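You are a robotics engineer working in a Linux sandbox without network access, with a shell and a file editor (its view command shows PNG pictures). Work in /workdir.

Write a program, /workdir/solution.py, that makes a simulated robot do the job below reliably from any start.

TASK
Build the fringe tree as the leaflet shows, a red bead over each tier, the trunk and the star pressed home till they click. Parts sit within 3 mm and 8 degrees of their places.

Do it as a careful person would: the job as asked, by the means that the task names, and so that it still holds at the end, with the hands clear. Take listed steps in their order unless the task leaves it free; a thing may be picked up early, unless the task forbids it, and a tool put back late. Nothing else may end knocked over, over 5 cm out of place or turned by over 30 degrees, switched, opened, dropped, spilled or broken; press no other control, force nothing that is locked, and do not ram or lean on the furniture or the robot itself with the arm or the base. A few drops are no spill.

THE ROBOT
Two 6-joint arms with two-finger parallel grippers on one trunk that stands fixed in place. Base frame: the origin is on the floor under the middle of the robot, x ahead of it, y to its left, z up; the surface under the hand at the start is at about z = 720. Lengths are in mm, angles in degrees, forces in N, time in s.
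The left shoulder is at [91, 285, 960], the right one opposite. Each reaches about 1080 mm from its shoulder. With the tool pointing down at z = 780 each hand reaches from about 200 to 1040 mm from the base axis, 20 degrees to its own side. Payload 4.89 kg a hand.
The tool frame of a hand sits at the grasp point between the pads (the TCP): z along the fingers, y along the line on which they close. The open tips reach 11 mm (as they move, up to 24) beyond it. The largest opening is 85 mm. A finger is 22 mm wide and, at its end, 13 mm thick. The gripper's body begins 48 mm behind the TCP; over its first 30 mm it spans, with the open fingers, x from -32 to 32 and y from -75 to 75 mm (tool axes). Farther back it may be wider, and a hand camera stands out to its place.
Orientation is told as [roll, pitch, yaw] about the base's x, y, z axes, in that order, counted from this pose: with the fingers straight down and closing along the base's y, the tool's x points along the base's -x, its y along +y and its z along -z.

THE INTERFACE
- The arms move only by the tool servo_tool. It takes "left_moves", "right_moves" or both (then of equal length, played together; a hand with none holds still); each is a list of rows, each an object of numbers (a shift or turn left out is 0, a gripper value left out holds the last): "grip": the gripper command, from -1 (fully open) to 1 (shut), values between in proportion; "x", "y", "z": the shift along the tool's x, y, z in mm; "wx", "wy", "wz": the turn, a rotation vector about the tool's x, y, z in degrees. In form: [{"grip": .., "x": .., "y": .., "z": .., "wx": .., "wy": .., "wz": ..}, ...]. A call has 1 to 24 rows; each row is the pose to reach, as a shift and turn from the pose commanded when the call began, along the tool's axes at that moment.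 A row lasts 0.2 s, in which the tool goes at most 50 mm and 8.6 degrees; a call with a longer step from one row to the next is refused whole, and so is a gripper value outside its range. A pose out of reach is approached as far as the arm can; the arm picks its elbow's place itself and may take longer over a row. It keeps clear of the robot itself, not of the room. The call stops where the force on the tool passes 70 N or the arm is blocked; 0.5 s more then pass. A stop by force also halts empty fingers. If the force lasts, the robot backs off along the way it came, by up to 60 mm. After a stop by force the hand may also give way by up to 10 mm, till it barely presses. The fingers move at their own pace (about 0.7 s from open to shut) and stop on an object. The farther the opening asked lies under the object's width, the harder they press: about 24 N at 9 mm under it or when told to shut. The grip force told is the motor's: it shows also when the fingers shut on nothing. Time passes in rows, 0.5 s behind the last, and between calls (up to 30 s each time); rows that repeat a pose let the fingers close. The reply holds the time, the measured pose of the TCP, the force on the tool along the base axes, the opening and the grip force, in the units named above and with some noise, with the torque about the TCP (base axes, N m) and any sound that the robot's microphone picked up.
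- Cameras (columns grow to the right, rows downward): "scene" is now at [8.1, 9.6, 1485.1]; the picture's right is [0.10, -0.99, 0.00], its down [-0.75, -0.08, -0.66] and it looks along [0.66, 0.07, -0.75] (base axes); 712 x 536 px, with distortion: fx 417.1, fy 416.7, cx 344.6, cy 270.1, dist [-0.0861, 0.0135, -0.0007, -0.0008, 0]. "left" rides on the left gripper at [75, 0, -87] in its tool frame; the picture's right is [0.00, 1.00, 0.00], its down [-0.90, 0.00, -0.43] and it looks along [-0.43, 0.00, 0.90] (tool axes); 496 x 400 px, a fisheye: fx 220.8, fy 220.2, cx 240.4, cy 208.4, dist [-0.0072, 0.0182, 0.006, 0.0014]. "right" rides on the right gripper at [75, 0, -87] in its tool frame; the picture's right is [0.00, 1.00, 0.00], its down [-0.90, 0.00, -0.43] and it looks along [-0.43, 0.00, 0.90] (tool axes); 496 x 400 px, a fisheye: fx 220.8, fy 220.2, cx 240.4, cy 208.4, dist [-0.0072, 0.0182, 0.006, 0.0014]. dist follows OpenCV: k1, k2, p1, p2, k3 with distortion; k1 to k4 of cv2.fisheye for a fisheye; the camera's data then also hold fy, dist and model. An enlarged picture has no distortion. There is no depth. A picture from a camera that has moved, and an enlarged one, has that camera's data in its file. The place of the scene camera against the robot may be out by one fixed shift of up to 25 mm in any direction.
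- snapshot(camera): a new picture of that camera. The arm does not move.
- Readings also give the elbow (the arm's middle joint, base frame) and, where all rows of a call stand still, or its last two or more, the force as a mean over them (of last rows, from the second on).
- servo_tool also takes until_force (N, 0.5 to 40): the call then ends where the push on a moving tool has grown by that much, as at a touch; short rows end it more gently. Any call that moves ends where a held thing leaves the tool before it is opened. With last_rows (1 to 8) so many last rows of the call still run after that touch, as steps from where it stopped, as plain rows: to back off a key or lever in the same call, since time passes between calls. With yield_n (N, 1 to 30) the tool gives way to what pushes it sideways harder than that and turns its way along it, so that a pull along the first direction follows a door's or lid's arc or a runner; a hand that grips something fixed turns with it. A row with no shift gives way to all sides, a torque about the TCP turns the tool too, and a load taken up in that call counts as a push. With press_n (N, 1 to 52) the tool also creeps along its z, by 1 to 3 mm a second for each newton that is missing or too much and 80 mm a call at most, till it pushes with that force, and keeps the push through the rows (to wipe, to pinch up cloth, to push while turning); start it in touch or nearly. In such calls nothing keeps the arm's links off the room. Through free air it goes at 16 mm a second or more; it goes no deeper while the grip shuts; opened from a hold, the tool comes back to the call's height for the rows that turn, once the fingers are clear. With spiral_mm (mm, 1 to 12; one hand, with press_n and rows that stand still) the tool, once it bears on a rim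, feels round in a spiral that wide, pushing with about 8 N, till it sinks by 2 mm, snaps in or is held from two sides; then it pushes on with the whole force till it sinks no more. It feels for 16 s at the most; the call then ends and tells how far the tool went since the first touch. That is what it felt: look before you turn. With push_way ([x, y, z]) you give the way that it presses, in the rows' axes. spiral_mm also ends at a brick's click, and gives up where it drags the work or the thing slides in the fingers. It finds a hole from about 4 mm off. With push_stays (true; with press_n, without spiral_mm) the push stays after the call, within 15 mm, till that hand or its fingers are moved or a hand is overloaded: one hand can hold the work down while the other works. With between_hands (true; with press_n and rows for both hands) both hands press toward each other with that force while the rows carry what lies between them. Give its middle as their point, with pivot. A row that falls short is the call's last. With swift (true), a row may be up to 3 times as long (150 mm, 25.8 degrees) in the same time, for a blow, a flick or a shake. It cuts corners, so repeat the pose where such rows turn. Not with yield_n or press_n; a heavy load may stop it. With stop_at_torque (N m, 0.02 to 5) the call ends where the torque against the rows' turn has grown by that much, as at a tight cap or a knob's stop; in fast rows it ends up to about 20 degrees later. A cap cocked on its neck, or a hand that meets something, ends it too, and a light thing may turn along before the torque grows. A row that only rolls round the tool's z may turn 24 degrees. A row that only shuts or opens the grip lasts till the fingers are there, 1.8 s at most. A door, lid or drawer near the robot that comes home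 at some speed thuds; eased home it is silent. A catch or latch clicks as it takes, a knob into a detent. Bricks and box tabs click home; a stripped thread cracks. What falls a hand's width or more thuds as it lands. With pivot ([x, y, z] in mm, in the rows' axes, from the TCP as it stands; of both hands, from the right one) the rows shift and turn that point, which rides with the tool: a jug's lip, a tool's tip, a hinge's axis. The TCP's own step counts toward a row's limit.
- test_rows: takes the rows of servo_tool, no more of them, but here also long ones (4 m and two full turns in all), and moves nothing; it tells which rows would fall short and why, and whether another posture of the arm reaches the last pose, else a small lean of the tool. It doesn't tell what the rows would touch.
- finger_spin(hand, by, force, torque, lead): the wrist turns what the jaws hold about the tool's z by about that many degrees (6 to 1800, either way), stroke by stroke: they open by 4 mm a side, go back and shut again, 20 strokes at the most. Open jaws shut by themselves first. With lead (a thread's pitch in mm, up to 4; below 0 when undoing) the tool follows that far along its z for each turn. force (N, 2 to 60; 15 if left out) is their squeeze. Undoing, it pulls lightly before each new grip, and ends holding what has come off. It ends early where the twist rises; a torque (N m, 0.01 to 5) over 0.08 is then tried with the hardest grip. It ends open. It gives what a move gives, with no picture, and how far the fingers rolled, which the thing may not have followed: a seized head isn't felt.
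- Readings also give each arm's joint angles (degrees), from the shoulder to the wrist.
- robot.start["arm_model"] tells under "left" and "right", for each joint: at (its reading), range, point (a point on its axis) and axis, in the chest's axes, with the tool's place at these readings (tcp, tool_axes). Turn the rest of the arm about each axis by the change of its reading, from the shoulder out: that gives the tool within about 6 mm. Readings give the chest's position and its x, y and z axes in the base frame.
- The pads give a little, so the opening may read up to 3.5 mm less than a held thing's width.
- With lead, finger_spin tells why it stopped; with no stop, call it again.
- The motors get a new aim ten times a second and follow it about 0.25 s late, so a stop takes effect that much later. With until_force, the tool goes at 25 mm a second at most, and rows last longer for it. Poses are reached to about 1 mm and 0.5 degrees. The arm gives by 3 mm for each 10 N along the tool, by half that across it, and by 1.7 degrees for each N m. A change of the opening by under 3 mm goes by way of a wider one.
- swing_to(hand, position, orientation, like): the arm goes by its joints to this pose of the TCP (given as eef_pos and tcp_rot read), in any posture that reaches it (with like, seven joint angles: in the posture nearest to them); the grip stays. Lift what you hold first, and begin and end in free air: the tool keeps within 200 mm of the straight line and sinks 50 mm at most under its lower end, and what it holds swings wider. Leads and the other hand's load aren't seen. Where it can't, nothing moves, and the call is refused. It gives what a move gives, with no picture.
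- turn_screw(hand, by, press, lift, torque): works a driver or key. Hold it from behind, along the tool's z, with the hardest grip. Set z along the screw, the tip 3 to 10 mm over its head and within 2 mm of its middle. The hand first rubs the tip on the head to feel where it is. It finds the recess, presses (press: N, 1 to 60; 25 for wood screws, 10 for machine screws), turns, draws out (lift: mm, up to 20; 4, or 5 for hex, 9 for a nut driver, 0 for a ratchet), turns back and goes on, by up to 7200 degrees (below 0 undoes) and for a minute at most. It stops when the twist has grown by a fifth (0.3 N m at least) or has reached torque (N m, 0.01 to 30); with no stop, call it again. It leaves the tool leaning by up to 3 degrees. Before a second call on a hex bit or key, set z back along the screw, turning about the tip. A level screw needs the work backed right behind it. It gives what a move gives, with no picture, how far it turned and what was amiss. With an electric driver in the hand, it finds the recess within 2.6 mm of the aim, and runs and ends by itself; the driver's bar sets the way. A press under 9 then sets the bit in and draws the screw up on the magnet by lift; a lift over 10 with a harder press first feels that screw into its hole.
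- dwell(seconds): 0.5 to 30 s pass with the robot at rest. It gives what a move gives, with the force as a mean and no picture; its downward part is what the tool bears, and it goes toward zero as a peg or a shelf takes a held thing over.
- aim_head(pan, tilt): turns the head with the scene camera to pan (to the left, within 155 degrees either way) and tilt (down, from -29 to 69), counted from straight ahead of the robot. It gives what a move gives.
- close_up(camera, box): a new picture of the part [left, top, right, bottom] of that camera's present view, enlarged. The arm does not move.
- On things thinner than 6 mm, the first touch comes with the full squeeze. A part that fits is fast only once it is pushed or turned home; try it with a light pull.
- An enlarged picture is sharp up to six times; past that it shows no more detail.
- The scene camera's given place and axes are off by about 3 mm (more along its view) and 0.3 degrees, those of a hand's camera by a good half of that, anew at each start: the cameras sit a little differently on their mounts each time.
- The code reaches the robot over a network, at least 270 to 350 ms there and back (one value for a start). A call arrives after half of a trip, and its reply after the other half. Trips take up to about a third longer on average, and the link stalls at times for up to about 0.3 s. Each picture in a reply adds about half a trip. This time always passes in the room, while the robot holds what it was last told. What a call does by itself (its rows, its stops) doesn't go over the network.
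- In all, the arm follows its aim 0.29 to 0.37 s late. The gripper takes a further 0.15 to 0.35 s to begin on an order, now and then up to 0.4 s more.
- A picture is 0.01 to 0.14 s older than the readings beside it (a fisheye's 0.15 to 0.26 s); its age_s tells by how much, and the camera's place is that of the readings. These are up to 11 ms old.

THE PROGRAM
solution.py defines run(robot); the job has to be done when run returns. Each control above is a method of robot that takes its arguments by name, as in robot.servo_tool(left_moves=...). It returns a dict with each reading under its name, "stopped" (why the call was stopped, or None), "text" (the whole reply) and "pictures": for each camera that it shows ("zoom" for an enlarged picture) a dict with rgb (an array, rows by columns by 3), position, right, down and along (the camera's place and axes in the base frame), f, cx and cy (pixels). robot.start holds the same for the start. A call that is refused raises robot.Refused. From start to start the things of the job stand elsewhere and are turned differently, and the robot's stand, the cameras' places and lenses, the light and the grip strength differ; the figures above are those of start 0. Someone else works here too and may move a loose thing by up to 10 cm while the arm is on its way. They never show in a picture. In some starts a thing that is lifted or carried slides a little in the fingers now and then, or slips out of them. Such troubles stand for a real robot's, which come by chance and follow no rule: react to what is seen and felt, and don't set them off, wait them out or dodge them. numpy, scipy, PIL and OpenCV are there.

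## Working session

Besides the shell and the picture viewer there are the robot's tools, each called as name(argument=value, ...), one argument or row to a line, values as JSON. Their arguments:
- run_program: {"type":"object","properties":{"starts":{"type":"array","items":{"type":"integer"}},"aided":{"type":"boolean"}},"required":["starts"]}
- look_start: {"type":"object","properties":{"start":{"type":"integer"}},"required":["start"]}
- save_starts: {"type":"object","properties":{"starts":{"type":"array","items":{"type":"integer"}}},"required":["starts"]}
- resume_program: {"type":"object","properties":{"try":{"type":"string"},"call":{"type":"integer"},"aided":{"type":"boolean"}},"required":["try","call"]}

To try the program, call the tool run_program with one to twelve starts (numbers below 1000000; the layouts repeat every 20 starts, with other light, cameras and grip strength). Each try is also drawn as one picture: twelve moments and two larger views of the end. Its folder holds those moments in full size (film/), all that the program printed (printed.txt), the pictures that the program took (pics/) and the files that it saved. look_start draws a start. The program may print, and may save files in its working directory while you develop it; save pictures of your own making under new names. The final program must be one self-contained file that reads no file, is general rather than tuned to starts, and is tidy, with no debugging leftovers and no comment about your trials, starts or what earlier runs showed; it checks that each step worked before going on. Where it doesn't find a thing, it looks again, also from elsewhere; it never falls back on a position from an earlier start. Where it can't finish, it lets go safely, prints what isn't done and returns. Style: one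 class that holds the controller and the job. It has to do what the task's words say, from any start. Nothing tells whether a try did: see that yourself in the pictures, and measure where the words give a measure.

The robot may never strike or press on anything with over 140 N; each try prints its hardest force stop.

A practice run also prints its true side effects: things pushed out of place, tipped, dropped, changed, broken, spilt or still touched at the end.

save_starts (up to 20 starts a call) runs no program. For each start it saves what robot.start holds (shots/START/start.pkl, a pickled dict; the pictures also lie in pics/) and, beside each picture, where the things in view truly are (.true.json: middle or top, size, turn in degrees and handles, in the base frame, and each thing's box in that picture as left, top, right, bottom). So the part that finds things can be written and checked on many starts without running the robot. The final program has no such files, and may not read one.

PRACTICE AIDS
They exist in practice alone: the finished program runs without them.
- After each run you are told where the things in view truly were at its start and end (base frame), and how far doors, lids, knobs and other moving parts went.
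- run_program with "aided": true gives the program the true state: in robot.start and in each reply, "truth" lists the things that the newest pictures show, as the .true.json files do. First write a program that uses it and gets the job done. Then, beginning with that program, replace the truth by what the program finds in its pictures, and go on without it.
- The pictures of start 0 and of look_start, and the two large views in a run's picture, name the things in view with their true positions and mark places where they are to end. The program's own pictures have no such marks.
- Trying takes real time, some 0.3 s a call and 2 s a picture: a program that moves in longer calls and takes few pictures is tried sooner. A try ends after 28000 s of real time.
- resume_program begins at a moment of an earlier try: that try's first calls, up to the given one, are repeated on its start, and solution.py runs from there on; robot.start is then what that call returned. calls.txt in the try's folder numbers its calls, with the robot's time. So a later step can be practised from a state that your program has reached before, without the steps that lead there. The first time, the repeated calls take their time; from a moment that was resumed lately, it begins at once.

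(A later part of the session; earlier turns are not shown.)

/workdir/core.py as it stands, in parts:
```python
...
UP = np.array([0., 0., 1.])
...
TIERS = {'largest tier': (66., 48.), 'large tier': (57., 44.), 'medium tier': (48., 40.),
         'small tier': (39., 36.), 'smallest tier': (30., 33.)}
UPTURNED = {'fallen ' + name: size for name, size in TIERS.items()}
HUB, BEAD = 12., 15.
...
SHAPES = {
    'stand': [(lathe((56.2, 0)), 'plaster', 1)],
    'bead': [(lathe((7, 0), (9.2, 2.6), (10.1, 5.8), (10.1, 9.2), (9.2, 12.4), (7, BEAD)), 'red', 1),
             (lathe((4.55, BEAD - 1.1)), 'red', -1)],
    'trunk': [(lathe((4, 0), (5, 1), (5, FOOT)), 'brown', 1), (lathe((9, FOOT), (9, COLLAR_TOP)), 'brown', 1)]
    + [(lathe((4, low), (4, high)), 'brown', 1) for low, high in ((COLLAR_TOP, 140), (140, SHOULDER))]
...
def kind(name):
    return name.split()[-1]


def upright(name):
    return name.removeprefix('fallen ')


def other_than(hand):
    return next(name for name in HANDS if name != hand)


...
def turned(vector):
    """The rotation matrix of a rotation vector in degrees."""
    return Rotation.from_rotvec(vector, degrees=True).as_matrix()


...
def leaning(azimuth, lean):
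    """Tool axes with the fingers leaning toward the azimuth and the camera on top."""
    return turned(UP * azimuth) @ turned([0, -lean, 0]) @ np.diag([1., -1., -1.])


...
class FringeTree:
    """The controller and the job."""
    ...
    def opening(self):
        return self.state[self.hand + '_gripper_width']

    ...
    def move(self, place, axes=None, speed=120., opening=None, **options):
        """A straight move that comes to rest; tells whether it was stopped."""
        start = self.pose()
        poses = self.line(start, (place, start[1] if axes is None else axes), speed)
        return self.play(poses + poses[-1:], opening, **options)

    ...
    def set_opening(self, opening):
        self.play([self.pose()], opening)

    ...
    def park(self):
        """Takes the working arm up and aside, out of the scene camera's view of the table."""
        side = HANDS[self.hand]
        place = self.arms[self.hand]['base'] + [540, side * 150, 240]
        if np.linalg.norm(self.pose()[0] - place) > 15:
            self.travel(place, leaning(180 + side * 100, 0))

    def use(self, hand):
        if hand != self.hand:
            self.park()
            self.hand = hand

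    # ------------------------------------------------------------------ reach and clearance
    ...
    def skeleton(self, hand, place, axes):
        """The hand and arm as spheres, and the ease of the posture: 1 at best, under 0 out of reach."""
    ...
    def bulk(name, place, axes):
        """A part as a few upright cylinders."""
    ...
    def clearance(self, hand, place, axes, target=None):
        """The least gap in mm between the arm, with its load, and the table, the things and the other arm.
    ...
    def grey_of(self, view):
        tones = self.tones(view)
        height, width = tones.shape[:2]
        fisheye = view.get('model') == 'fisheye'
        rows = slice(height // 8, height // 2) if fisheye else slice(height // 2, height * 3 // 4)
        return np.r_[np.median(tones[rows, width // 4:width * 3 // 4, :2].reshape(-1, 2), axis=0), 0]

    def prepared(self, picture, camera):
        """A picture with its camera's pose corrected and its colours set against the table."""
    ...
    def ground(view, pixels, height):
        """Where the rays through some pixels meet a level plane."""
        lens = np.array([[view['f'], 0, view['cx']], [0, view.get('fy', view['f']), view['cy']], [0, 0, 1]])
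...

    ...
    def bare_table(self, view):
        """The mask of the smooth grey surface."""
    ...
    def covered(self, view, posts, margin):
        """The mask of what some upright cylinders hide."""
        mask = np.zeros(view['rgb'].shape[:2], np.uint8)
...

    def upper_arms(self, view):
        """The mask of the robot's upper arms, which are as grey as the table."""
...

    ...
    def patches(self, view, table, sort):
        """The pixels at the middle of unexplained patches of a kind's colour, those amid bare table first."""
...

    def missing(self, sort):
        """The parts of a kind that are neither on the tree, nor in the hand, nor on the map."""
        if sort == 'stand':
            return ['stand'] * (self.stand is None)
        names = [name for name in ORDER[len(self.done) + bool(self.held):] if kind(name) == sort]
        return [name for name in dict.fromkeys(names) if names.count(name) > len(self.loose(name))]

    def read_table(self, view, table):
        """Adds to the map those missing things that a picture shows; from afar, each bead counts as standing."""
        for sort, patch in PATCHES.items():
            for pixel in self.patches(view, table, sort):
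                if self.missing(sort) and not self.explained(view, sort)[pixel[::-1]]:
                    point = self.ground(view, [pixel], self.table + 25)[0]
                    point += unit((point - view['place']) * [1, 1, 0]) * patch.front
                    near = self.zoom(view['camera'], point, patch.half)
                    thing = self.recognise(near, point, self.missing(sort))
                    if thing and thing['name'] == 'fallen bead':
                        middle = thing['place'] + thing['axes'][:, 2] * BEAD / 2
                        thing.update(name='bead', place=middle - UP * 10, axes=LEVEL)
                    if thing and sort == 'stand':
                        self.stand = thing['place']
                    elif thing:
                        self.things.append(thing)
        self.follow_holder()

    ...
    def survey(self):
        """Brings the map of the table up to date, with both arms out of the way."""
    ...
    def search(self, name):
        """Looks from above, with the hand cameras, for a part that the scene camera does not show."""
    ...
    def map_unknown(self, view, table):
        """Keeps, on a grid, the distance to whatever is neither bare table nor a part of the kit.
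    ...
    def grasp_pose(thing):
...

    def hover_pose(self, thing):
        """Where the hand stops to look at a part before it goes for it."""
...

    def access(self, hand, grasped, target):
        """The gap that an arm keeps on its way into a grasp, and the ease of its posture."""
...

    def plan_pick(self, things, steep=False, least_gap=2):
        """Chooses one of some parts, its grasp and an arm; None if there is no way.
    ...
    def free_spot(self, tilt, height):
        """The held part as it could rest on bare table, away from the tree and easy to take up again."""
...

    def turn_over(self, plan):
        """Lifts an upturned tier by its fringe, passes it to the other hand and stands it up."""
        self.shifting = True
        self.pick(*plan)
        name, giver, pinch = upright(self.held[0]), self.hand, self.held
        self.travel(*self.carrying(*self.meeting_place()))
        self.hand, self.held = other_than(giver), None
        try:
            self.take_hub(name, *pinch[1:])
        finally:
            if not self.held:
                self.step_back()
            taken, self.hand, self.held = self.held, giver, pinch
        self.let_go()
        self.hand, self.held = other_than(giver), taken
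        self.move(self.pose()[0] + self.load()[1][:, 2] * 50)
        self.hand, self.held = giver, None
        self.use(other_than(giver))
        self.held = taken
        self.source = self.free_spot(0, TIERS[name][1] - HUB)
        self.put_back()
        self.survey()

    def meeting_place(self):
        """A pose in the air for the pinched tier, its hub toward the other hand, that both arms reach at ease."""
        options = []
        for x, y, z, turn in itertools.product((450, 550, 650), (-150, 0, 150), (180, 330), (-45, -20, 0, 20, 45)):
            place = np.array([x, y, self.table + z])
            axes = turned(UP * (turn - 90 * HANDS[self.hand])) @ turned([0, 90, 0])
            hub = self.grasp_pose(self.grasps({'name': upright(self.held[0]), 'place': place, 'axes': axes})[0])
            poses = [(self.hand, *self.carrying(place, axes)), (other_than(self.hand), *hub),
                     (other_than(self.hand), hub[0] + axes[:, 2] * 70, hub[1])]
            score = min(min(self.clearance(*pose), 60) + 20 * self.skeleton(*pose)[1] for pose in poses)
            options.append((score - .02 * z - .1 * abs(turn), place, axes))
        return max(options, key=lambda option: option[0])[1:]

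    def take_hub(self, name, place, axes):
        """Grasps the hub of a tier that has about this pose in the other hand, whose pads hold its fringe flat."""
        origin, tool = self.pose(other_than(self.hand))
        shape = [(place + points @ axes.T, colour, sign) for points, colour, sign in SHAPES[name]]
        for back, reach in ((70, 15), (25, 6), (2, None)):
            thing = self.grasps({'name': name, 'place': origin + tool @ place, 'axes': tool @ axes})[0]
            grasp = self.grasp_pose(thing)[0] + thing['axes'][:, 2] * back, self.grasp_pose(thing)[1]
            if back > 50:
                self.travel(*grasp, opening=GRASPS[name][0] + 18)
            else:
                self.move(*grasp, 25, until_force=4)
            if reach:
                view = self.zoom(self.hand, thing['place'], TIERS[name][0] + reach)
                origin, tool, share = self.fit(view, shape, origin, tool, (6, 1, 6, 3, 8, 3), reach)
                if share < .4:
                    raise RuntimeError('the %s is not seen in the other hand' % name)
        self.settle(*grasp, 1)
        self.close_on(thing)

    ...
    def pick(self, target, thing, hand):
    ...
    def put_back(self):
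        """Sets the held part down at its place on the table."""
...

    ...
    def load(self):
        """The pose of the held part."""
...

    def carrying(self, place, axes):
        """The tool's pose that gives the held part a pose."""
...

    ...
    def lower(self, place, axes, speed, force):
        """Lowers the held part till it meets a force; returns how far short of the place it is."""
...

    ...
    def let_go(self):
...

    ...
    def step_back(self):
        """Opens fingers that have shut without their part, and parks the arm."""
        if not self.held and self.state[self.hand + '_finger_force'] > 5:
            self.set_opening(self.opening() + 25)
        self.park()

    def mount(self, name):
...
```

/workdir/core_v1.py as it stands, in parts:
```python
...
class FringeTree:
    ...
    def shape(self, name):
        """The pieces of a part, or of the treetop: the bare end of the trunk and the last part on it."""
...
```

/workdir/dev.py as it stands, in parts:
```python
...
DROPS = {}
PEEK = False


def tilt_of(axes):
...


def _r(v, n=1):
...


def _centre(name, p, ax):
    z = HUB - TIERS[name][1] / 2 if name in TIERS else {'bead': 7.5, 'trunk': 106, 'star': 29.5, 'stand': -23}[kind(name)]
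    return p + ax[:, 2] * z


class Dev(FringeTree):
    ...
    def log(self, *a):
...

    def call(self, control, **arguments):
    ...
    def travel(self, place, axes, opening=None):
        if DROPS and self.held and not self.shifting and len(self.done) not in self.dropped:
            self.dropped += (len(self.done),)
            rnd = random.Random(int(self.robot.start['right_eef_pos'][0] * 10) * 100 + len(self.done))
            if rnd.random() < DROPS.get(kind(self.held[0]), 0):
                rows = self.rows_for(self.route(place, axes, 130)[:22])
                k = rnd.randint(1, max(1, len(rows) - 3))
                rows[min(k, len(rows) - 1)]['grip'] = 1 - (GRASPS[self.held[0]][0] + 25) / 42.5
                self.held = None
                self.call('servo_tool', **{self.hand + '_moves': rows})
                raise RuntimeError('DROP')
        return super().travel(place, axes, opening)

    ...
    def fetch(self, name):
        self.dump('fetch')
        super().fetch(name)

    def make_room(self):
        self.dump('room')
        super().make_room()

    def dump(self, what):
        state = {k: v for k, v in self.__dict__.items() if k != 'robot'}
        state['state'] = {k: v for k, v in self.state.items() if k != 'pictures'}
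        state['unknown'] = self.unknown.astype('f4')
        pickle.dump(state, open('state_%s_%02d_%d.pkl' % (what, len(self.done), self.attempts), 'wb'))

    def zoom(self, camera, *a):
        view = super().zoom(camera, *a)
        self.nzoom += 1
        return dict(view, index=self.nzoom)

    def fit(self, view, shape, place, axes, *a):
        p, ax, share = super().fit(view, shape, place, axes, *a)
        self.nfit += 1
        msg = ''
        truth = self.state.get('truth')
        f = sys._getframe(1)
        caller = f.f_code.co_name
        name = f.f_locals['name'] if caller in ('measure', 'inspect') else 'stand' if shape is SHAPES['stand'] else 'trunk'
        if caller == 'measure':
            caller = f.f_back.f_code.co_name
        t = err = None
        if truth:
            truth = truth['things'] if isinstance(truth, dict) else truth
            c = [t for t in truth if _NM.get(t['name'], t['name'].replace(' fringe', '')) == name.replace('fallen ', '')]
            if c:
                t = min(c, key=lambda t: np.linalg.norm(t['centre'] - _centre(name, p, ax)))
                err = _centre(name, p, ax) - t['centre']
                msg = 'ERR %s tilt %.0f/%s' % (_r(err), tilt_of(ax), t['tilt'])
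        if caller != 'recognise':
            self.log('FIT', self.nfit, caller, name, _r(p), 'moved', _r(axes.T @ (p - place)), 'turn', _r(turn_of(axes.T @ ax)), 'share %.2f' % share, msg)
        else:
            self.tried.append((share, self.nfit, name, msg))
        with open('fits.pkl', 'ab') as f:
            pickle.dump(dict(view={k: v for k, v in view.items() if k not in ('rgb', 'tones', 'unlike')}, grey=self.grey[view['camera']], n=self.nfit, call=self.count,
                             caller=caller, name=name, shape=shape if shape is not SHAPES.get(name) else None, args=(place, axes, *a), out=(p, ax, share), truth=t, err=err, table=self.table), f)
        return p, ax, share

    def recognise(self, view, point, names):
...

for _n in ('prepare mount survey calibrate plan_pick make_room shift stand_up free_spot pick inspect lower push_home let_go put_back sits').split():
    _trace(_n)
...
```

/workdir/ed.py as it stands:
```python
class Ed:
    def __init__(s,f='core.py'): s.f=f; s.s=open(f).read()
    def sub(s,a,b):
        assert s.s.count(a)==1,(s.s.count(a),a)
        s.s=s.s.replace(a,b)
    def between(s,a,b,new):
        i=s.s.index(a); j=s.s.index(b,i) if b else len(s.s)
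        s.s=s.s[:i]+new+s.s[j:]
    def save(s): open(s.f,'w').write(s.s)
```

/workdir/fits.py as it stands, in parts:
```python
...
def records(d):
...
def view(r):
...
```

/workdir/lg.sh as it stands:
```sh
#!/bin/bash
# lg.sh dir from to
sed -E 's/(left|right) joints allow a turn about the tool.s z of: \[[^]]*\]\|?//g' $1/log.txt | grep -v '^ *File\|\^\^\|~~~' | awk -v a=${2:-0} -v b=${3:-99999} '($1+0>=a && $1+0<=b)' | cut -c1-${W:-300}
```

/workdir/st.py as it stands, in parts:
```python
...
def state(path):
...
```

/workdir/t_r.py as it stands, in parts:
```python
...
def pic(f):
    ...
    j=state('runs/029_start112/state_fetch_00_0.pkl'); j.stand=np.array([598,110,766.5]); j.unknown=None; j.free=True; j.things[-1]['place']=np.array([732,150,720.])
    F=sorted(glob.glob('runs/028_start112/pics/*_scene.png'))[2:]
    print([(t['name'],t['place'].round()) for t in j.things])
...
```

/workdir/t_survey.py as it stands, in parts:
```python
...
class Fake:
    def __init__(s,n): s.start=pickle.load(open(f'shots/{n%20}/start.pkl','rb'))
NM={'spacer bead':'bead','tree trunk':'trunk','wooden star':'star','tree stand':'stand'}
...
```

View /workdir/m1.png

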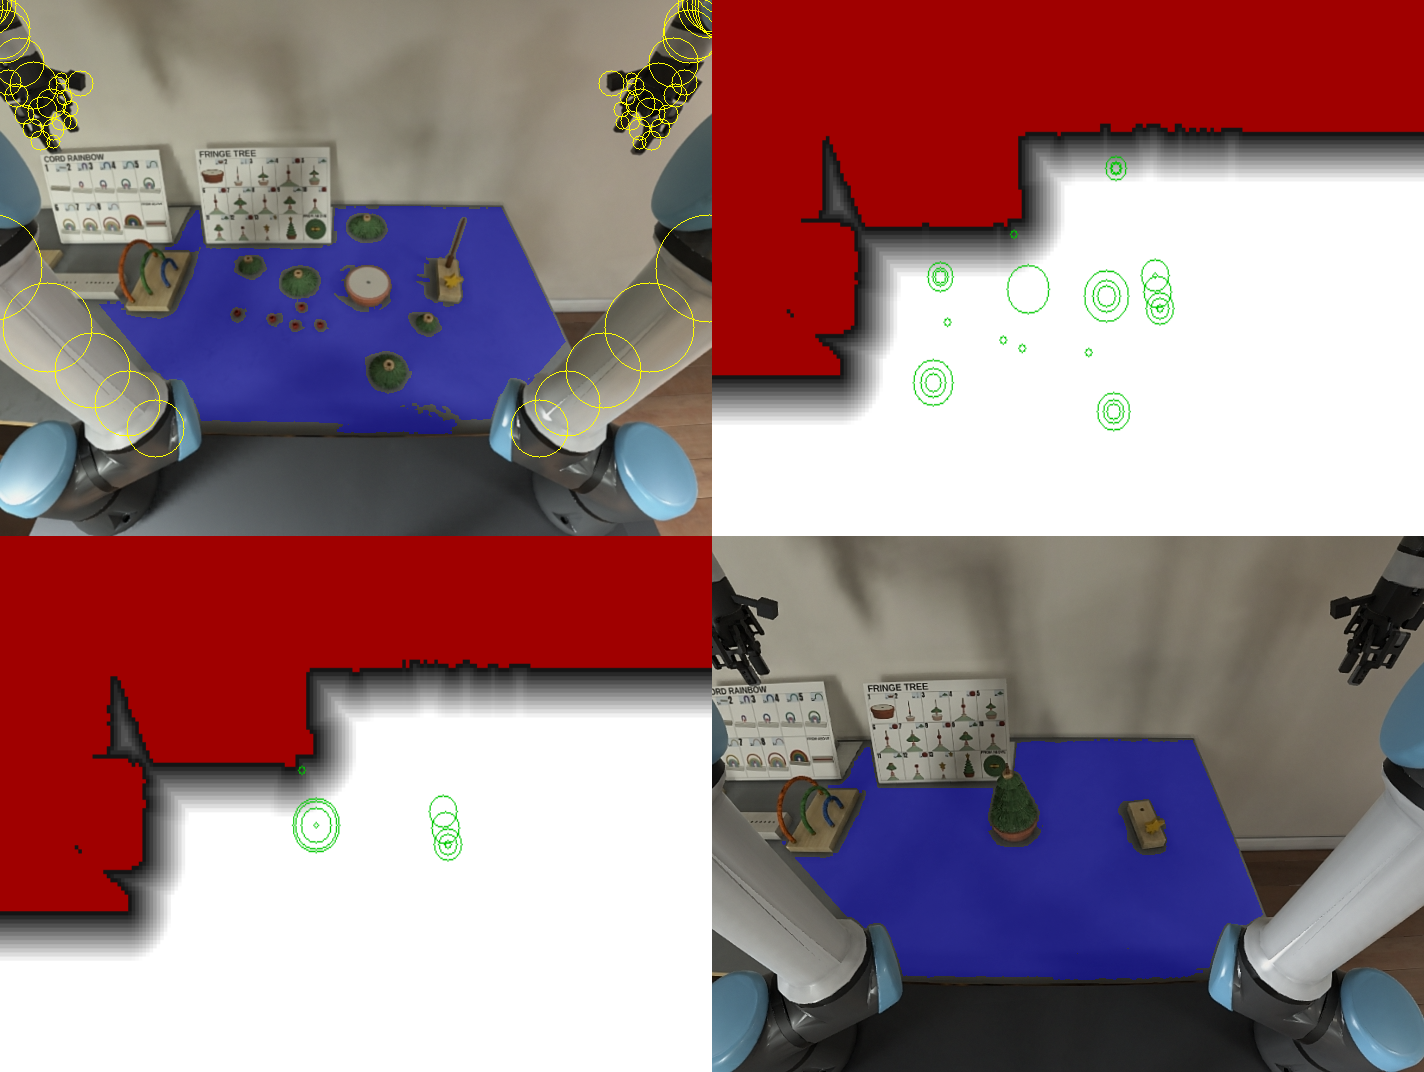

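```bash
cd /workdir && W=220 ./lg.sh runs/029_start112 1 75 | grep -v "servo\|FIT" | head -60; cat runs/028_start112/printed.txt
```

```text
   3   11.0      aim_head {'pan': 0, 'tilt': 49} 
   3   11.0   survey
   5   11.0    REC stand scene [699.0, -261.0] -> None 0.2s 0.01 #1 stand ERR [113.4, -375.2, 3.3] tilt 0/0
   6   11.0    REC stand scene [608.0, 101.0] -> stand 0.2s 1.00 #2 stand ERR [12.4, 5.0, -13.6] tilt 0/0
   7   11.0    REC tier scene [861.0, -118.0] -> smallest tier 0.9s 0.97 #3 smallest tier ERR [-1.5, 5.7, 0.5] tilt 0/0; 0.57 #4 small tier 
   8   11.0    REC tier scene [298.0, -117.0] -> medium tier 1.1s 0.93 #9 medium tier ERR [5.5, 2.8, -0.0] tilt 0/0; 0.55 #8 small tier 
   9   11.0    REC tier scene [604.0, 349.0] -> small tier 0.7s 0.97 #12 small tier ERR [0.2, 1.3, -0.0] tilt 0/0; 0.50 #14 largest tier 
  10   11.0    REC tier scene [565.0, -103.0] -> largest tier 0.6s 0.92 #16 largest tier ERR [2.9, 4.3, -0.0] tilt 0/0; 0.57 #15 large tier 
  11   11.0    REC tier scene [365.0, 367.0] -> large tier 0.3s 0.89 #17 large tier ERR [2.5, -0.1, -0.0] tilt 0/0
  12   11.0    REC bead scene [443.0, -51.0] -> fallen bead 0.2s 1.00 #19 fallen bead ERR [1.7, 3.2, 3.1] tilt 90/0; 0.80 #18 bead 
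  13   11.0    REC bead scene [508.0, 329.0] -> bead 0.1s 0.96 #24 bead ERR [1.8, 0.3, 0.5] tilt 0/0
  14   11.0    REC bead scene [471.0, 179.0] -> bead 0.1s 0.93 #25 bead ERR [2.3, 1.4, 0.5] tilt 0/0
  15   11.0    REC bead scene [448.0, 129.0] -> bead 0.1s 0.96 #26 bead ERR [2.7, 1.6, 0.5] tilt 0/0
  16   11.0    REC bead scene [718.0, 150.0] -> bead 0.1s 0.88 #27 bead ERR [0.2, 3.1, 0.5] tilt 0/0
  17   11.0    REC star scene [578.0, -255.0] -> star 0.8s 0.93 #32 star ERR [3.2, 5.3, 0.5] tilt 0/0
  18   11.0    REC trunk scene [645.0, -241.0] -> trunk 0.2s 0.99 #33 trunk ERR [2.1, 6.2, -0.0] tilt 0/0
  18   11.0   things smallest(889, -127) medium(308, -122) small(631, 354) largest(583, -100) large(378, 374) bead(450, -52) bead(521, 337) bead(480, 181) bead(459, 130) bead(732, 153) star(555, -249) trunk(633, -236) st
  19   11.0   calibrate left
  23   34.3   !! prepare RuntimeError('the left camera does not find the stand')
  23   34.3  prepare
  25   41.6      aim_head {'pan': 12, 'tilt': 49} 
  25   41.6   survey
  27   41.6    REC stand scene [604.0, 89.0] -> stand 0.3s 1.00 #37 stand ERR [12.9, 3.2, -14.0] tilt 0/0
  28   41.6    REC tier scene [612.0, 336.0] -> small tier 1.6s 0.98 #39 small tier ERR [-0.0, 0.8, -0.0] tilt 0/0; 0.56 #40 medium tier 
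  29   41.6    REC tier scene [299.0, -117.0] -> medium tier 1.6s 0.96 #44 medium tier ERR [5.5, 2.7, -0.0] tilt 0/0; 0.48 #45 large tier 
  30   41.6    REC tier scene [860.0, -121.0] -> smallest tier 0.7s 0.97 #47 smallest tier ERR [-1.3, 5.4, 0.5] tilt 0/0; 0.49 #49 large tier 
  31   41.6    REC tier scene [565.0, -96.0] -> largest tier 0.7s 0.91 #51 largest tier ERR [3.0, 3.9, -0.0] tilt 0/0; 0.53 #50 large tier 
  32   41.6    REC tier scene [367.0, 365.0] -> large tier 0.4s 0.93 #52 large tier ERR [2.4, -0.5, -0.0] tilt 0/0
  33   41.6    REC bead scene [442.0, -50.0] -> bead 0.1s 0.87 #53 bead ERR [3.2, 2.7, 0.5] tilt 0/0
  34   41.6    REC bead scene [470.0, 179.0] -> bead 0.1s 0.98 #54 bead ERR [2.2, 1.0, 0.5] tilt 0/0
  35   41.6    REC bead scene [448.0, 127.0] -> bead 0.1s 0.96 #55 bead ERR [2.4, 1.3, 0.5] tilt 0/0
  36   41.6    REC bead scene [508.0, 331.0] -> bead 0.1s 1.00 #56 bead ERR [1.7, -0.0, 0.5] tilt 0/0
  37   41.6    REC bead scene [716.0, 151.0] -> bead 0.1s 0.94 #57 bead ERR [0.1, 2.8, 0.5] tilt 0/0
  38   41.6    REC star scene [579.0, -257.0] -> star 0.9s 0.89 #62 star ERR [3.2, 5.0, 0.5] tilt 0/0
  39   41.6    REC trunk scene [645.0, -240.0] -> trunk 0.2s 0.97 #63 trunk ERR [2.1, 6.0, -0.0] tilt 0/0
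  39   41.6   things small(630, 353) medium(308, -122) smallest(889, -127) largest(583, -101) large(378, 374) bead(452, -53) bead(480, 180) bead(459, 130) bead(521, 336) bead(732, 152) star(555, -249) trunk(633, -237) st
  40   41.6   calibrate left
  48   77.1   mount {'scene': [0.0, 0.0, 0.0, 0.0, 0.0, 0.0], 'right': [0.0, 0.0, 0.0, 0.0, 0.0, 0.0], 'left': [-0.89, -1.11, -1.83, -0.23, 0.05, -0.06]} stand [596.18, 58.22, 766.11]
  48   77.1   calibrate right
  57  103.3   mount {'scene': [0.0, 0.0, 0.0, 0.0, 0.0, 0.0], 'right': [-0.54, -2.02, -1.91, -0.06, 0.17, 0.01], 'left': [-0.89, -1.11, -1.83, -0.23, 0.05, -0.06]} stand [595.63, 58.7, 766.35]
  59  110.2  mount {'scene': [-13.63, -3.58, 14.8, 0.0, 0.0, 0.0], 'right': [-0.54, -2.02, -1.91, -0.06, 0.17, 0.01], 'left': [-0.89, -1.11, -1.83, -0.23, 0.05, -0.06]} stand [595.63, 58.7, 766.35]
  59  110.2  mount trunk
  60  110.2   survey
  62  110.2    REC tier scene [605.0, 345.0] -> small tier 1.4s 0.98 #75 small tier ERR [-1.4, 3.8, 0.4] tilt 0/0; 0.55 #78 medium tier 
  63  110.2    REC tier scene [291.0, -123.0] -> medium tier 1.4s 0.97 #81 medium tier ERR [-2.2, -3.7, 0.4] tilt 0/0; 0.49 #83 largest tier 
  64  110.2    REC tier scene [865.0, -118.0] -> smallest tier 0.7s 0.97 #84 smallest tier ERR [2.1, -0.9, 0.8] tilt 0/0; 0.50 #86 large tier 
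  65  110.2    REC tier scene [563.0, -102.0] -> largest tier 0.7s 0.95 #88 largest tier ERR [0.7, -2.1, 0.3] tilt 0/0; 0.42 #87 large tier 
  66  110.2    REC tier scene [358.0, 369.0] -> large tier 0.4s 0.96 #89 large tier ERR [-3.9, 2.8, 0.3] tilt 0/0
  67  110.2    REC bead scene [437.0, -55.0] -> fallen bead 0.3s 1.00 #92 fallen bead ERR [-3.3, -2.1, 3.5] tilt 90/0; 0.84 #90 bead 
  68  110.2    REC bead scene [466.0, 178.0] -> bead 0.1s 0.96 #96 bead ERR [-2.4, 0.5, 0.9] tilt 0/0
  69  110.2    REC bead scene [445.0, 129.0] -> bead 0.1s 0.91 #97 bead ERR [-2.5, -0.0, 0.9] tilt 0/0
  70  110.2    REC bead scene [508.0, 334.0] -> bead 0.1s 1.00 #98 bead ERR [-2.1, 2.5, 0.9] tilt 0/0
  71  110.2    REC bead scene [717.0, 150.0] -> bead 0.1s 0.91 #99 bead ERR [0.4, 1.8, 0.9] tilt 0/0
  72  110.2    REC star scene [576.0, -266.0] -> star 0.7s 0.95 #103 star ERR [0.7, -4.0, 0.8] tilt 0/0
  73  110.2    REC trunk scene [661.0, -257.0] -> trunk 0.2s 0.94 #105 trunk ERR [1.7, -3.0, 0.4] tilt 0/0
  73  110.2   things small(629, 356) medium(300, -128) smallest(893, -133) largest(581, -107) large(372, 377) bead(445, -58) bead(475, 180) bead(454, 128) bead(517, 339) bead(732, 151) star(552, -258) trunk(632, -246) st
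  73  110.2   make_room
  73  110.2    plan_pick
  73  110.2    ->  largest tier [581.7, -107.1, 756.3] right az 80 gap 34
  73  110.2    plan_pick
no arm can get at the bead
no arm can get at the bead
no arm can get at the bead
no arm can get at the bead
no arm can get at the bead
no arm can get at the bead
no arm can get at the bead
not mounted: bead, star
```

```bash
cd /workdir && cat > t_p.py <<'EOF'
from st import *
from t_r import pic
import json
class Fake:
    def __init__(s,n): s.start=pickle.load(open(f'shots/{n%20}/start.pkl','rb'))
real=[];false=[]
for d in sorted(glob.glob('runs/02[68]_start*')):
    n=int(d.split('start')[1]); j=FringeTree(Fake(n))
    T=json.load(open(f'shots/{n%20}/pics/000_scene.true.json')); T=T['things'] if isinstance(T,dict) else T
    T=np.array([t['centre'][:2] for t in T if 'tier' in t['name']])
    j.grey['scene']=j.grey_of(pic(d+'/pics/000_scene.png'))
    v=j.prepared(pic(sorted(glob.glob(d+'/pics/*_scene.png'))[1]),'scene'); m=j.bare_table(v)
    red,blue,lev=v['tones'].transpose(2,0,1); mask=(red<-.14)&(blue<-.14)
    s=''
    for x,y in j.patches(v,m,'tier'):
        p=j.ground(v,[(x,y)],735)[0]; ok=np.linalg.norm(T-p[:2],axis=1).min()<60
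        mk=cv2.morphologyEx(mask.astype('u1'),cv2.MORPH_CLOSE,cv2.getStructuringElement(cv2.MORPH_ELLIPSE,(25,25)))
        r=ndimage.distance_transform_edt(mk)[y,x]
        ring=lev[np.clip((y+np.sin(np.arange(0,6.28,.1))*(r*1.2+3)).astype(int),0,lev.shape[0]-1),np.clip((x+np.cos(np.arange(0,6.28,.1))*(r*1.2+3)).astype(int),0,lev.shape[1]-1)]
        c=np.median(ring)-np.median(lev[m])
        (real if ok else false).append(c); s+=' %s%.2f(r%d)'%('+' if ok else '.',c,r)
    print(n,s)
print(np.percentile(real,[0,50,90,100]),np.percentile(false,[0,10,50,100]))
EOF
python t_p.py
```

```text
100  +-0.29(r7) +-0.01(r15) +-0.12(r7) +-0.06(r14) +-0.16(r11) .0.46(r9)
101  +-0.16(r8) +-0.14(r21) +-0.21(r9) +-0.00(r17) +-0.00(r14) .0.70(r12)
102  +-0.10(r7) +-0.19(r11) +-0.49(r7) +-0.24(r13) +-0.27(r12) .0.46(r9)
103  +-0.13(r7) +-0.27(r14) +-0.23(r16) +-0.24(r13) +-0.28(r7) .0.75(r11)
104  +-0.30(r9) +-0.20(r9) +-0.30(r13) +-0.22(r15) +-0.01(r15) .0.70(r11)
105  +-0.20(r6) +-0.24(r12) +-0.10(r13) +-0.30(r7) +-0.27(r14) .0.66(r10)
106  +-0.05(r6) +-0.03(r16) +-0.42(r9) +-0.03(r16) +-0.17(r15) .0.58(r11)
107  +-0.11(r7) +-0.40(r8) +-0.22(r13) +-0.15(r15) +-0.18(r13) .0.53(r11)
108  +-0.10(r11) +-0.19(r4) +-0.35(r6) +-0.19(r12) +-0.20(r11) .0.50(r8)
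109  +-0.20(r12) +-0.02(r17) +-0.08(r11) +-0.11(r16) +-0.26(r15) .0.40(r11)
110  +-0.17(r5) +-0.09(r13) +-0.15(r7) +-0.15(r12) +-0.06(r14) .-0.09(r11)
111  +-0.12(r7) +-0.14(r15) +-0.12(r9) +-0.03(r15) +-0.15(r13) .0.59(r11)
109  +-0.21(r12) +-0.04(r17) +-0.12(r12) +-0.09(r16) +-0.30(r14) .0.41(r11)
112  +-0.10(r18) +-0.17(r4) +-0.35(r7) +0.00(r17) +-0.13(r18) .0.49(r9)
113  +-0.10(r7) +-0.06(r14) +-0.20(r7) +-0.27(r12) +-0.33(r12)
114  +-0.12(r6) +-0.08(r10) +-0.09(r13) +-0.38(r7) +-0.04(r13) .-0.12(r9)
115  +-0.21(r6) +-0.16(r17) +-0.16(r9) +-0.09(r14) +-0.26(r14) .0.65(r11)
116  +0.07(r7) +-0.16(r8) +-0.14(r16) +-0.05(r12) +-0.02(r17) .0.56(r8)
117  +-0.16(r7) +0.02(r13) +-0.13(r15) +-0.13(r14) +-0.25(r7) .0.46(r9)
118  +-0.24(r6) +-0.12(r9) +-0.27(r11) +-0.01(r23) +-0.17(r15) .0.35(r10)
119  +-0.14(r6) +-0.05(r13) +-0.06(r13) +-0.22(r12) +0.00(r13) .0.64(r9)
120  +-0.21(r7) +0.03(r13) +-0.20(r6) +-0.20(r12) +-0.34(r10) .0.31(r8)
121  +-0.21(r5) +-0.07(r16) +-0.14(r12) +-0.38(r6) +-0.23(r10) .0.54(r8)
122  +-0.02(r8) +-0.49(r8) +-0.13(r12) +-0.24(r14) +-0.26(r13) .0.45(r11)
[-0.49494171 -0.15636683 -0.02433276  0.07233572] [-0.11704636  0.31848192  0.50017786  0.75051308]
```

```bash
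cd /workdir && python - <<'EOF'
s=open('t_p.py').read()
a=s.index("        ring=lev"); b=s.index("        (real if ok")
s=s[:a]+"""        def rg(im,R): return im[np.clip((y+np.sin(np.arange(0,6.28,.1))*R).astype(int),0,lev.shape[0]-1),np.clip((x+np.cos(np.arange(0,6.28,.1))*R).astype(int),0,lev.shape[1]-1)]
        paper=(lev-np.median(lev[m])>.35)&(np.hypot(red,blue)<.18)
        R=int(r*1.5+4); c=paper[y-R:y+R,x-R:x+R].mean()
        if not ok and c<.2: print(n,x,y,p.round(),T.round())
"""+s[b:]
open('t_p.py','w').write(s)
EOF
python t_p.py
```

```text
100  +0.00(r7) +0.00(r15) +0.00(r7) +0.00(r14) +0.00(r11) .0.49(r9)
101  +0.00(r8) +0.00(r21) +0.00(r9) +0.00(r17) +0.00(r14) .0.59(r12)
102  +0.00(r7) +0.00(r11) +0.00(r7) +0.00(r13) +0.00(r12) .0.46(r9)
103  +0.00(r7) +0.00(r14) +0.00(r16) +0.00(r13) +0.00(r7) .0.65(r11)
104  +0.00(r9) +0.00(r9) +0.00(r13) +0.00(r15) +0.00(r15) .0.58(r11)
105  +0.00(r6) +0.00(r12) +0.00(r13) +0.00(r7) +0.00(r14) .0.54(r10)
106  +0.00(r6) +0.00(r16) +0.00(r9) +0.00(r16) +0.00(r15) .0.51(r11)
107  +0.00(r7) +0.00(r8) +0.00(r13) +0.00(r15) +0.00(r13) .0.52(r11)
108  +0.00(r11) +0.00(r4) +0.00(r6) +0.00(r12) +0.00(r11) .0.47(r8)
109  +0.00(r12) +0.00(r17) +0.00(r11) +0.00(r16) +0.00(r15) .0.37(r11)
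110  +0.00(r5) +0.00(r13) +0.00(r7) +0.00(r12) +0.08(r14) .0.40(r11)
111  +0.00(r7) +0.00(r15) +0.00(r9) +0.00(r15) +0.00(r13) .0.51(r11)
109  +0.00(r12) +0.00(r17) +0.00(r12) +0.00(r16) +0.00(r14) .0.36(r11)
112  +0.00(r18) +0.00(r4) +0.00(r7) +0.00(r17) +0.00(r18) .0.46(r9)
113  +0.00(r7) +0.00(r14) +0.00(r7) +0.00(r12) +0.00(r12)
114  +0.00(r6) +0.00(r10) +0.00(r13) +0.00(r7) +0.06(r13) .0.36(r9)
115  +0.00(r6) +0.00(r17) +0.00(r9) +0.00(r14) +0.00(r14) .0.55(r11)
116  +0.00(r7) +0.00(r8) +0.00(r16) +0.00(r12) +0.01(r17) .0.48(r8)
117  +0.00(r7) +0.00(r13) +0.00(r15) +0.00(r14) +0.00(r7) .0.45(r9)
118  +0.00(r6) +0.00(r9) +0.00(r11) +0.00(r23) +0.00(r15) .0.30(r10)
119  +0.00(r6) +0.00(r13) +0.00(r13) +0.00(r12) +0.00(r13) .0.59(r9)
120 288 220 [894. 199. 735.] [[ 713.   34.]
 [ 723.  221.]
 [ 453.  -21.]
 [ 635.  418.]
 [ 401. -136.]]
120  +0.00(r7) +0.00(r13) +0.00(r6) +0.00(r12) +0.00(r10) .0.17(r8)
121  +0.00(r5) +0.00(r16) +0.00(r12) +0.00(r6) +0.00(r10) .0.52(r8)
122  +0.00(r8) +0.00(r8) +0.00(r12) +0.00(r14) +0.00(r13) .0.43(r11)
[0.     0.     0.     0.0836] [0.16503906 0.36036785 0.47750865 0.649375  ]
```

```bash
cd /workdir && cat > e4.py <<'EOF'
from ed import Ed
e=Ed()
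e.sub("""        self.held = None
        self.source = None
""","""        self.held = None
        self.held_aside = None
        self.source = None
""")
e.sub("""    def use(self, hand):
        if hand != self.hand:
            self.park()
            self.hand = hand
""","""    def switch_hands(self):
        self.hand, self.held, self.held_aside = other_than(self.hand), self.held_aside, self.held

    def use(self, hand):
        if hand != self.hand:
            self.park()
            self.switch_hands()
""")
e.between("    def turn_over(self, plan):","    def meeting_place",'''    def turn_over(self, plan):
        """Lifts an upturned tier by its fringe, passes it to the other hand and stands it up."""
        self.shifting = True
        self.pick(*plan)
        self.travel(*self.carrying(*self.meeting_place()))
        self.switch_hands()
        self.take_hub()
        self.switch_hands()
        self.let_go()
        self.use(other_than(self.hand))
        self.source = self.free_spot(0, TIERS[self.held[0]][1] - HUB)
        self.put_back()
        self.survey()

''')
e.sub('''    def take_hub(self, name, place, axes):
        """Grasps the hub of a tier that has about this pose in the other hand, whose pads hold its fringe flat."""
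        origin, tool''','''    def take_hub(self):
        """Grasps the hub of the tier in the other hand, whose pads hold its fringe flat."""
        name, place, axes = upright(self.held_aside[0]), *self.held_aside[1:]
        origin, tool''')
e.sub('''        """Opens fingers that have shut without their part, and parks the arm."""
        if not self.held and self.state[self.hand + '_finger_force'] > 5:
            self.set_opening(self.opening() + 25)
        self.park()
''','''        """Opens fingers that have shut without their part, parks the arms, and goes on with one that holds a part."""
        if not self.held and self.state[self.hand + '_finger_force'] > 5:
            self.set_opening(self.opening() + 25)
        if self.held_aside:
            self.use(other_than(self.hand))
        self.park()
''')
e.sub('''    def missing(self, sort):''','''    def printed(self, view, table, thing):
        """Whether what looks like an upturned tier has white paper round it, as the leaflet's top view has."""
        tones = view['tones']
        paper = (tones[..., 2] > np.median(tones[table, 2]) + .35) & (np.linalg.norm(tones[..., :2], axis=2) < .18)
        around = self.covered(view, self.bulk(thing['name'], thing['place'], thing['axes']), 0)
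        return thing['name'] in UPTURNED and paper[around].mean() > .15

    def missing(self, sort):''')
e.sub('''                    elif thing:
                        self.things.append(thing)''','''                    elif thing and not self.printed(view, table, thing):
                        self.things.append(thing)''')
e.save()
d=Ed('dev.py')
d.sub("""    z = HUB - TIERS[name][1] / 2 if name in TIERS else""","""    z = HUB - TIERS[upright(name)][1] / 2 if kind(name) == 'tier' else""")
d.sub("PEEK = False\n","PEEK = False\nFLIP = ()\n")
d.sub("""        self.dump('fetch')
        super().fetch(name)
""","""        self.dump('fetch')
        super().fetch(name)
        if name in FLIP and name not in self.dropped:
            self.dropped += (name,)
            self.flip()

    def flip(self):
        rnd = random.Random(int(self.robot.start['right_eef_pos'][0] * 10) * 100 + len(self.done))
        name, options = self.held[0], []
        for x, y, az in itertools.product(range(400, 800, 25), range(-350, 400, 25), range(0, 360, 30)):
            room = self.room[x // 10, (y + 1000) // 10]
            if room > 70:
                high = (np.array([x, y, self.table + 260.]), leaning(az, 78))
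                low = (np.array([x, y, self.table + 105.]), leaning(az, 78) @ turned(UP * 180))
                if min(self.skeleton(self.hand, *high)[1], self.skeleton(self.hand, low[0], high[1])[1]) > .5 and self.clearance(self.hand, low[0], high[1]) > 15:
                    options.append((min(room, 120) + rnd.random() * 40, high, low))
        _, high, low = max(options, key=lambda o: o[0])
        self.travel(*high)
        joint = self.state[self.hand + '_joint angles'][-1]
        m = re.search(self.hand + r" joints allow a turn about the tool.s z of: \\[([^]]*)\\]", self.state['text'])
        self.log('ROLL', joint, m and m.group(1))
        for sign in (1, -1):
            rows = [{'wz': sign * 15. * (i + 1)} for i in range(11)]
            t = self.robot.test_rows(**{self.hand + '_moves': rows})['text']
            self.count += 1
            self.log(t[:200])
            if 'short' not in t or 'no row' in t.lower():
                break
        self.call('servo_tool', **{self.hand + '_moves': rows})
        self.move(low[0], until_force=5)
        self.held = None
        self.set_opening(70)
        self.move(high[0])
        self.call('servo_tool', **{self.hand + '_moves': [{'wz': -r['wz']} for r in rows]})
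        raise RuntimeError('FLIP')
""")
d.sub("name = f.f_locals['name'] if caller in ('measure', 'inspect')","name = f.f_locals['name'] if caller in ('measure', 'inspect', 'take_hub')")
d.sub("""                err = _centre(name, p, ax) - t['centre']
                msg = 'ERR %s tilt %.0f/%s' % (_r(err), tilt_of(ax), t['tilt'])""","""                q, bx = (p + ax @ f.f_locals['place'], ax @ f.f_locals['axes']) if caller == 'take_hub' else (p, ax)
                err = _centre(name, q, bx) - t['centre']
                msg = 'ERR %s tilt %.0f/%s' % (_r(err), tilt_of(bx), t['tilt'])""")
d.sub("shift stand_up free_spot","shift stand_up turn_over take_hub free_spot")
d.save()
EOF
python e4.py && cat > t_u2.py <<'EOF'
from st import *
import fits,time
from t_r import pic
class R:
    pass
j=state('runs/029_start121/state_fetch_03_1.pkl'); j.free=True; j.held_aside=None
R={r['n']:r for r in fits.records('runs/029_start121')}
F=sorted(glob.glob('runs/029_start121/pics/*_scene.png')); print(F)
sv=j.prepared(pic([f for f in F if '/13' in f][0]),'scene'); tb=j.bare_table(sv)&~j.upper_arms(sv)
for n in (103,108):
    v=fits.view(R[n]); h,w=v['rgb'].shape[:2]
    point=j.ground(v,[(w/2,h/2)],j.table+25)[0]
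    t=j.recognise(v,point,list(TIERS)[1:] if n==108 else ['large tier'])
    print(t['name'],t['place'],j.printed(sv,tb,t))
    if n==103: last=t
j.things.append(last); j.map_unknown(sv,tb); p=j.plan_pick([last]); print(p[2],j.grasp_pose(p[1]),j.access(p[2],p[1],p[0]),j.hover_pose(p[1])[0])
for d in glob.glob('runs/02[79]_start*'):
    for r in fits.records(d):
        if r['caller']=='inspect':
            a=list(r['args']); a[3]=12; p,ax,s=j.fit(fits.view(r),SHAPES[r['name']],*a)
            if np.linalg.norm(p-r['out'][0])>.3: print(d,r['n'],r['name'],(p-r['out'][0]).round(1),r['err'].round(1),round(r['out'][2],2),round(s,2))
EOF
python t_u2.py; grep -h "test_rows" -r runs/00*/printed.txt | head -3; grep -h "joints allow" runs/029_start121/log.txt | head -2
```

```text
['runs/029_start121/pics/000_scene.png', 'runs/029_start121/pics/005_scene.png', 'runs/029_start121/pics/050_scene.png', 'runs/029_start121/pics/091_scene.png', 'runs/029_start121/pics/119_scene.png', 'runs/029_start121/pics/143_scene.png', 'runs/029_start121/pics/160_scene.png', 'runs/029_start121/pics/187_scene.png', 'runs/029_start121/pics/213_scene.png', 'runs/029_start121/pics/239_scene.png', 'runs/029_start121/pics/264_scene.png', 'runs/029_start121/pics/289_scene.png']Traceback (most recent call last):
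  File "/workdir/t_u2.py", line 9, in <module>
    sv=j.prepared(pic([f for f in F if '/13' in f][0]),'scene'); tb=j.bare_table(sv)&~j.upper_arms(sv)
                      ~~~~~~~~~~~~~~~~~~~~~~~~~~~~^^^
IndexError: list index out of range
```

```bash
cd /workdir && sed -i "s#'/13' in f#'/143' in f#" t_u2.py && python t_u2.py; grep -l "test_rows" runs/*/solution.py | head -3
```

```text
['runs/029_start121/pics/000_scene.png', 'runs/029_start121/pics/005_scene.png', 'runs/029_start121/pics/050_scene.png', 'runs/029_start121/pics/091_scene.png', 'runs/029_start121/pics/119_scene.png', 'runs/029_start121/pics/143_scene.png', 'runs/029_start121/pics/160_scene.png', 'runs/029_start121/pics/187_scene.png', 'runs/029_start121/pics/213_scene.png', 'runs/029_start121/pics/239_scene.png', 'runs/029_start121/pics/264_scene.png', 'runs/029_start121/pics/289_scene.png']
fallen large tier [495.43738827  94.9882166  735.51630148] False
fallen small tier [832.72512709 103.57442913 735.51630148] True
left (array([475.45092222,  55.89034991, 796.30842883]), array([[-0.96325643,  0.06469077,  0.26067636],
       [ 0.17311043,  0.89160594,  0.41841562],
       [-0.20535296,  0.44816733, -0.87004379]])) (43.0390037844965, 1) [468.86229992  32.89381751 906.30842883]
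runs/029_start122 122 bead [ 0.7 -4.2  0.6] [ 0.2  3.4 -0.6] 0.08 0.99
runs/029_start122 123 bead [ 0.9 -4.1  0.4] [ 0.3  3.  -0.3] 0.1 0.99
runs/029_start122 125 bead [-0.7  3.1  1.5] [ 2.3 -2.8 -1. ] 0.08 0.83
runs/029_start122 129 bead [-0.  -0.3  0.5] [ 0.1 -0.4 -0.8] 0.93 0.93
runs/007_start0/solution.py
runs/007_start1/solution.py
runs/007_start10/solution.py
```

```bash
cd /workdir && grep -n -A6 "test_rows" runs/007_start0/solution.py | head -30; head -c 600 runs/007_start0/printed.txt; grep -h -m2 "allow" runs/0[01]*/log.txt | head -3 | cut -c1-400
```

```text
80:    r=b.call('test_rows',right_moves=[dict(x=-300),dict(x=-900,y=300),dict(wz=170)])
81-    print({k:v for k,v in r.items()})
l 5.4 [ 380.  860. 1150.] err [ 0.7 -0.7  1.4] [-0.2 -0.2 -0.2] F [-0.1, -0.3, -0.4] w 85.3 0.0 
r 11.4 [ 380. -860. 1150.] err [ 3.1 -2.6  0.9] [ 0.1 -0.1  0.1] F [0.0, -1.5, 0.3] w 85.3 0.1 
{'stopped': None, 'text': 'right hand would fall short: row 1, 2, 3 (row 1: joint 3 at its end (1 is at the shoulder); short by 36.0 mm and 0.0 degrees; another posture of the arm reaches the last pose)', 'right hand would fall short': 'row 1, 2, 3 (row 1: joint 3 at its end (1 is at the shoulder); short by 36.0 mm and 0.0 degrees; another posture of the arm reaches the last pose)', 'truth': [{'name': 't   1    5.0     servo l 20  [600.4, 571.3, 1199.8] F [-0.2, -0.2, -0.4] w 85.3 0.1 left joints allow a turn about the tool's z of: [240.0, -100.0]
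   2   10.0     servo r 20  [599.0, -565.2, 1198.6] F [0.4, 0.3, -0.2] w 85.3 0.1 right joints allow a turn about the tool's z of: [100.0, -240.0]
   1    4.8     servo l 19  [598.9, 569.8, 1198.0] F [-0.1, -0.5, -0.7] w 85.1 0.1 left joints allow a turn about the tool's z of: [240.0, -100.0]
```

```bash
cd /workdir && python - <<'EOF'
from ed import Ed
d=Ed('dev.py')
d.between("        for sign in (1, -1):\n            rows = [{'wz'","        self.call('servo_tool', **{self.hand + '_moves': rows})\n        self.move(low[0]","""        lim = max(map(float, m.group(1).split(',')), key=abs) if m else 175
        rows = [{'wz': float(np.sign(lim) * min(abs(lim) - 3, 175) * (i + 1) / 12)} for i in range(12)]
""")
d.save()
EOF
(cat core.py dev.py; echo "FLIP = tuple(TIERS)") > solution.py && python -c "import solution" && rm -f log.txt && echo ok
```

```text
ok
```

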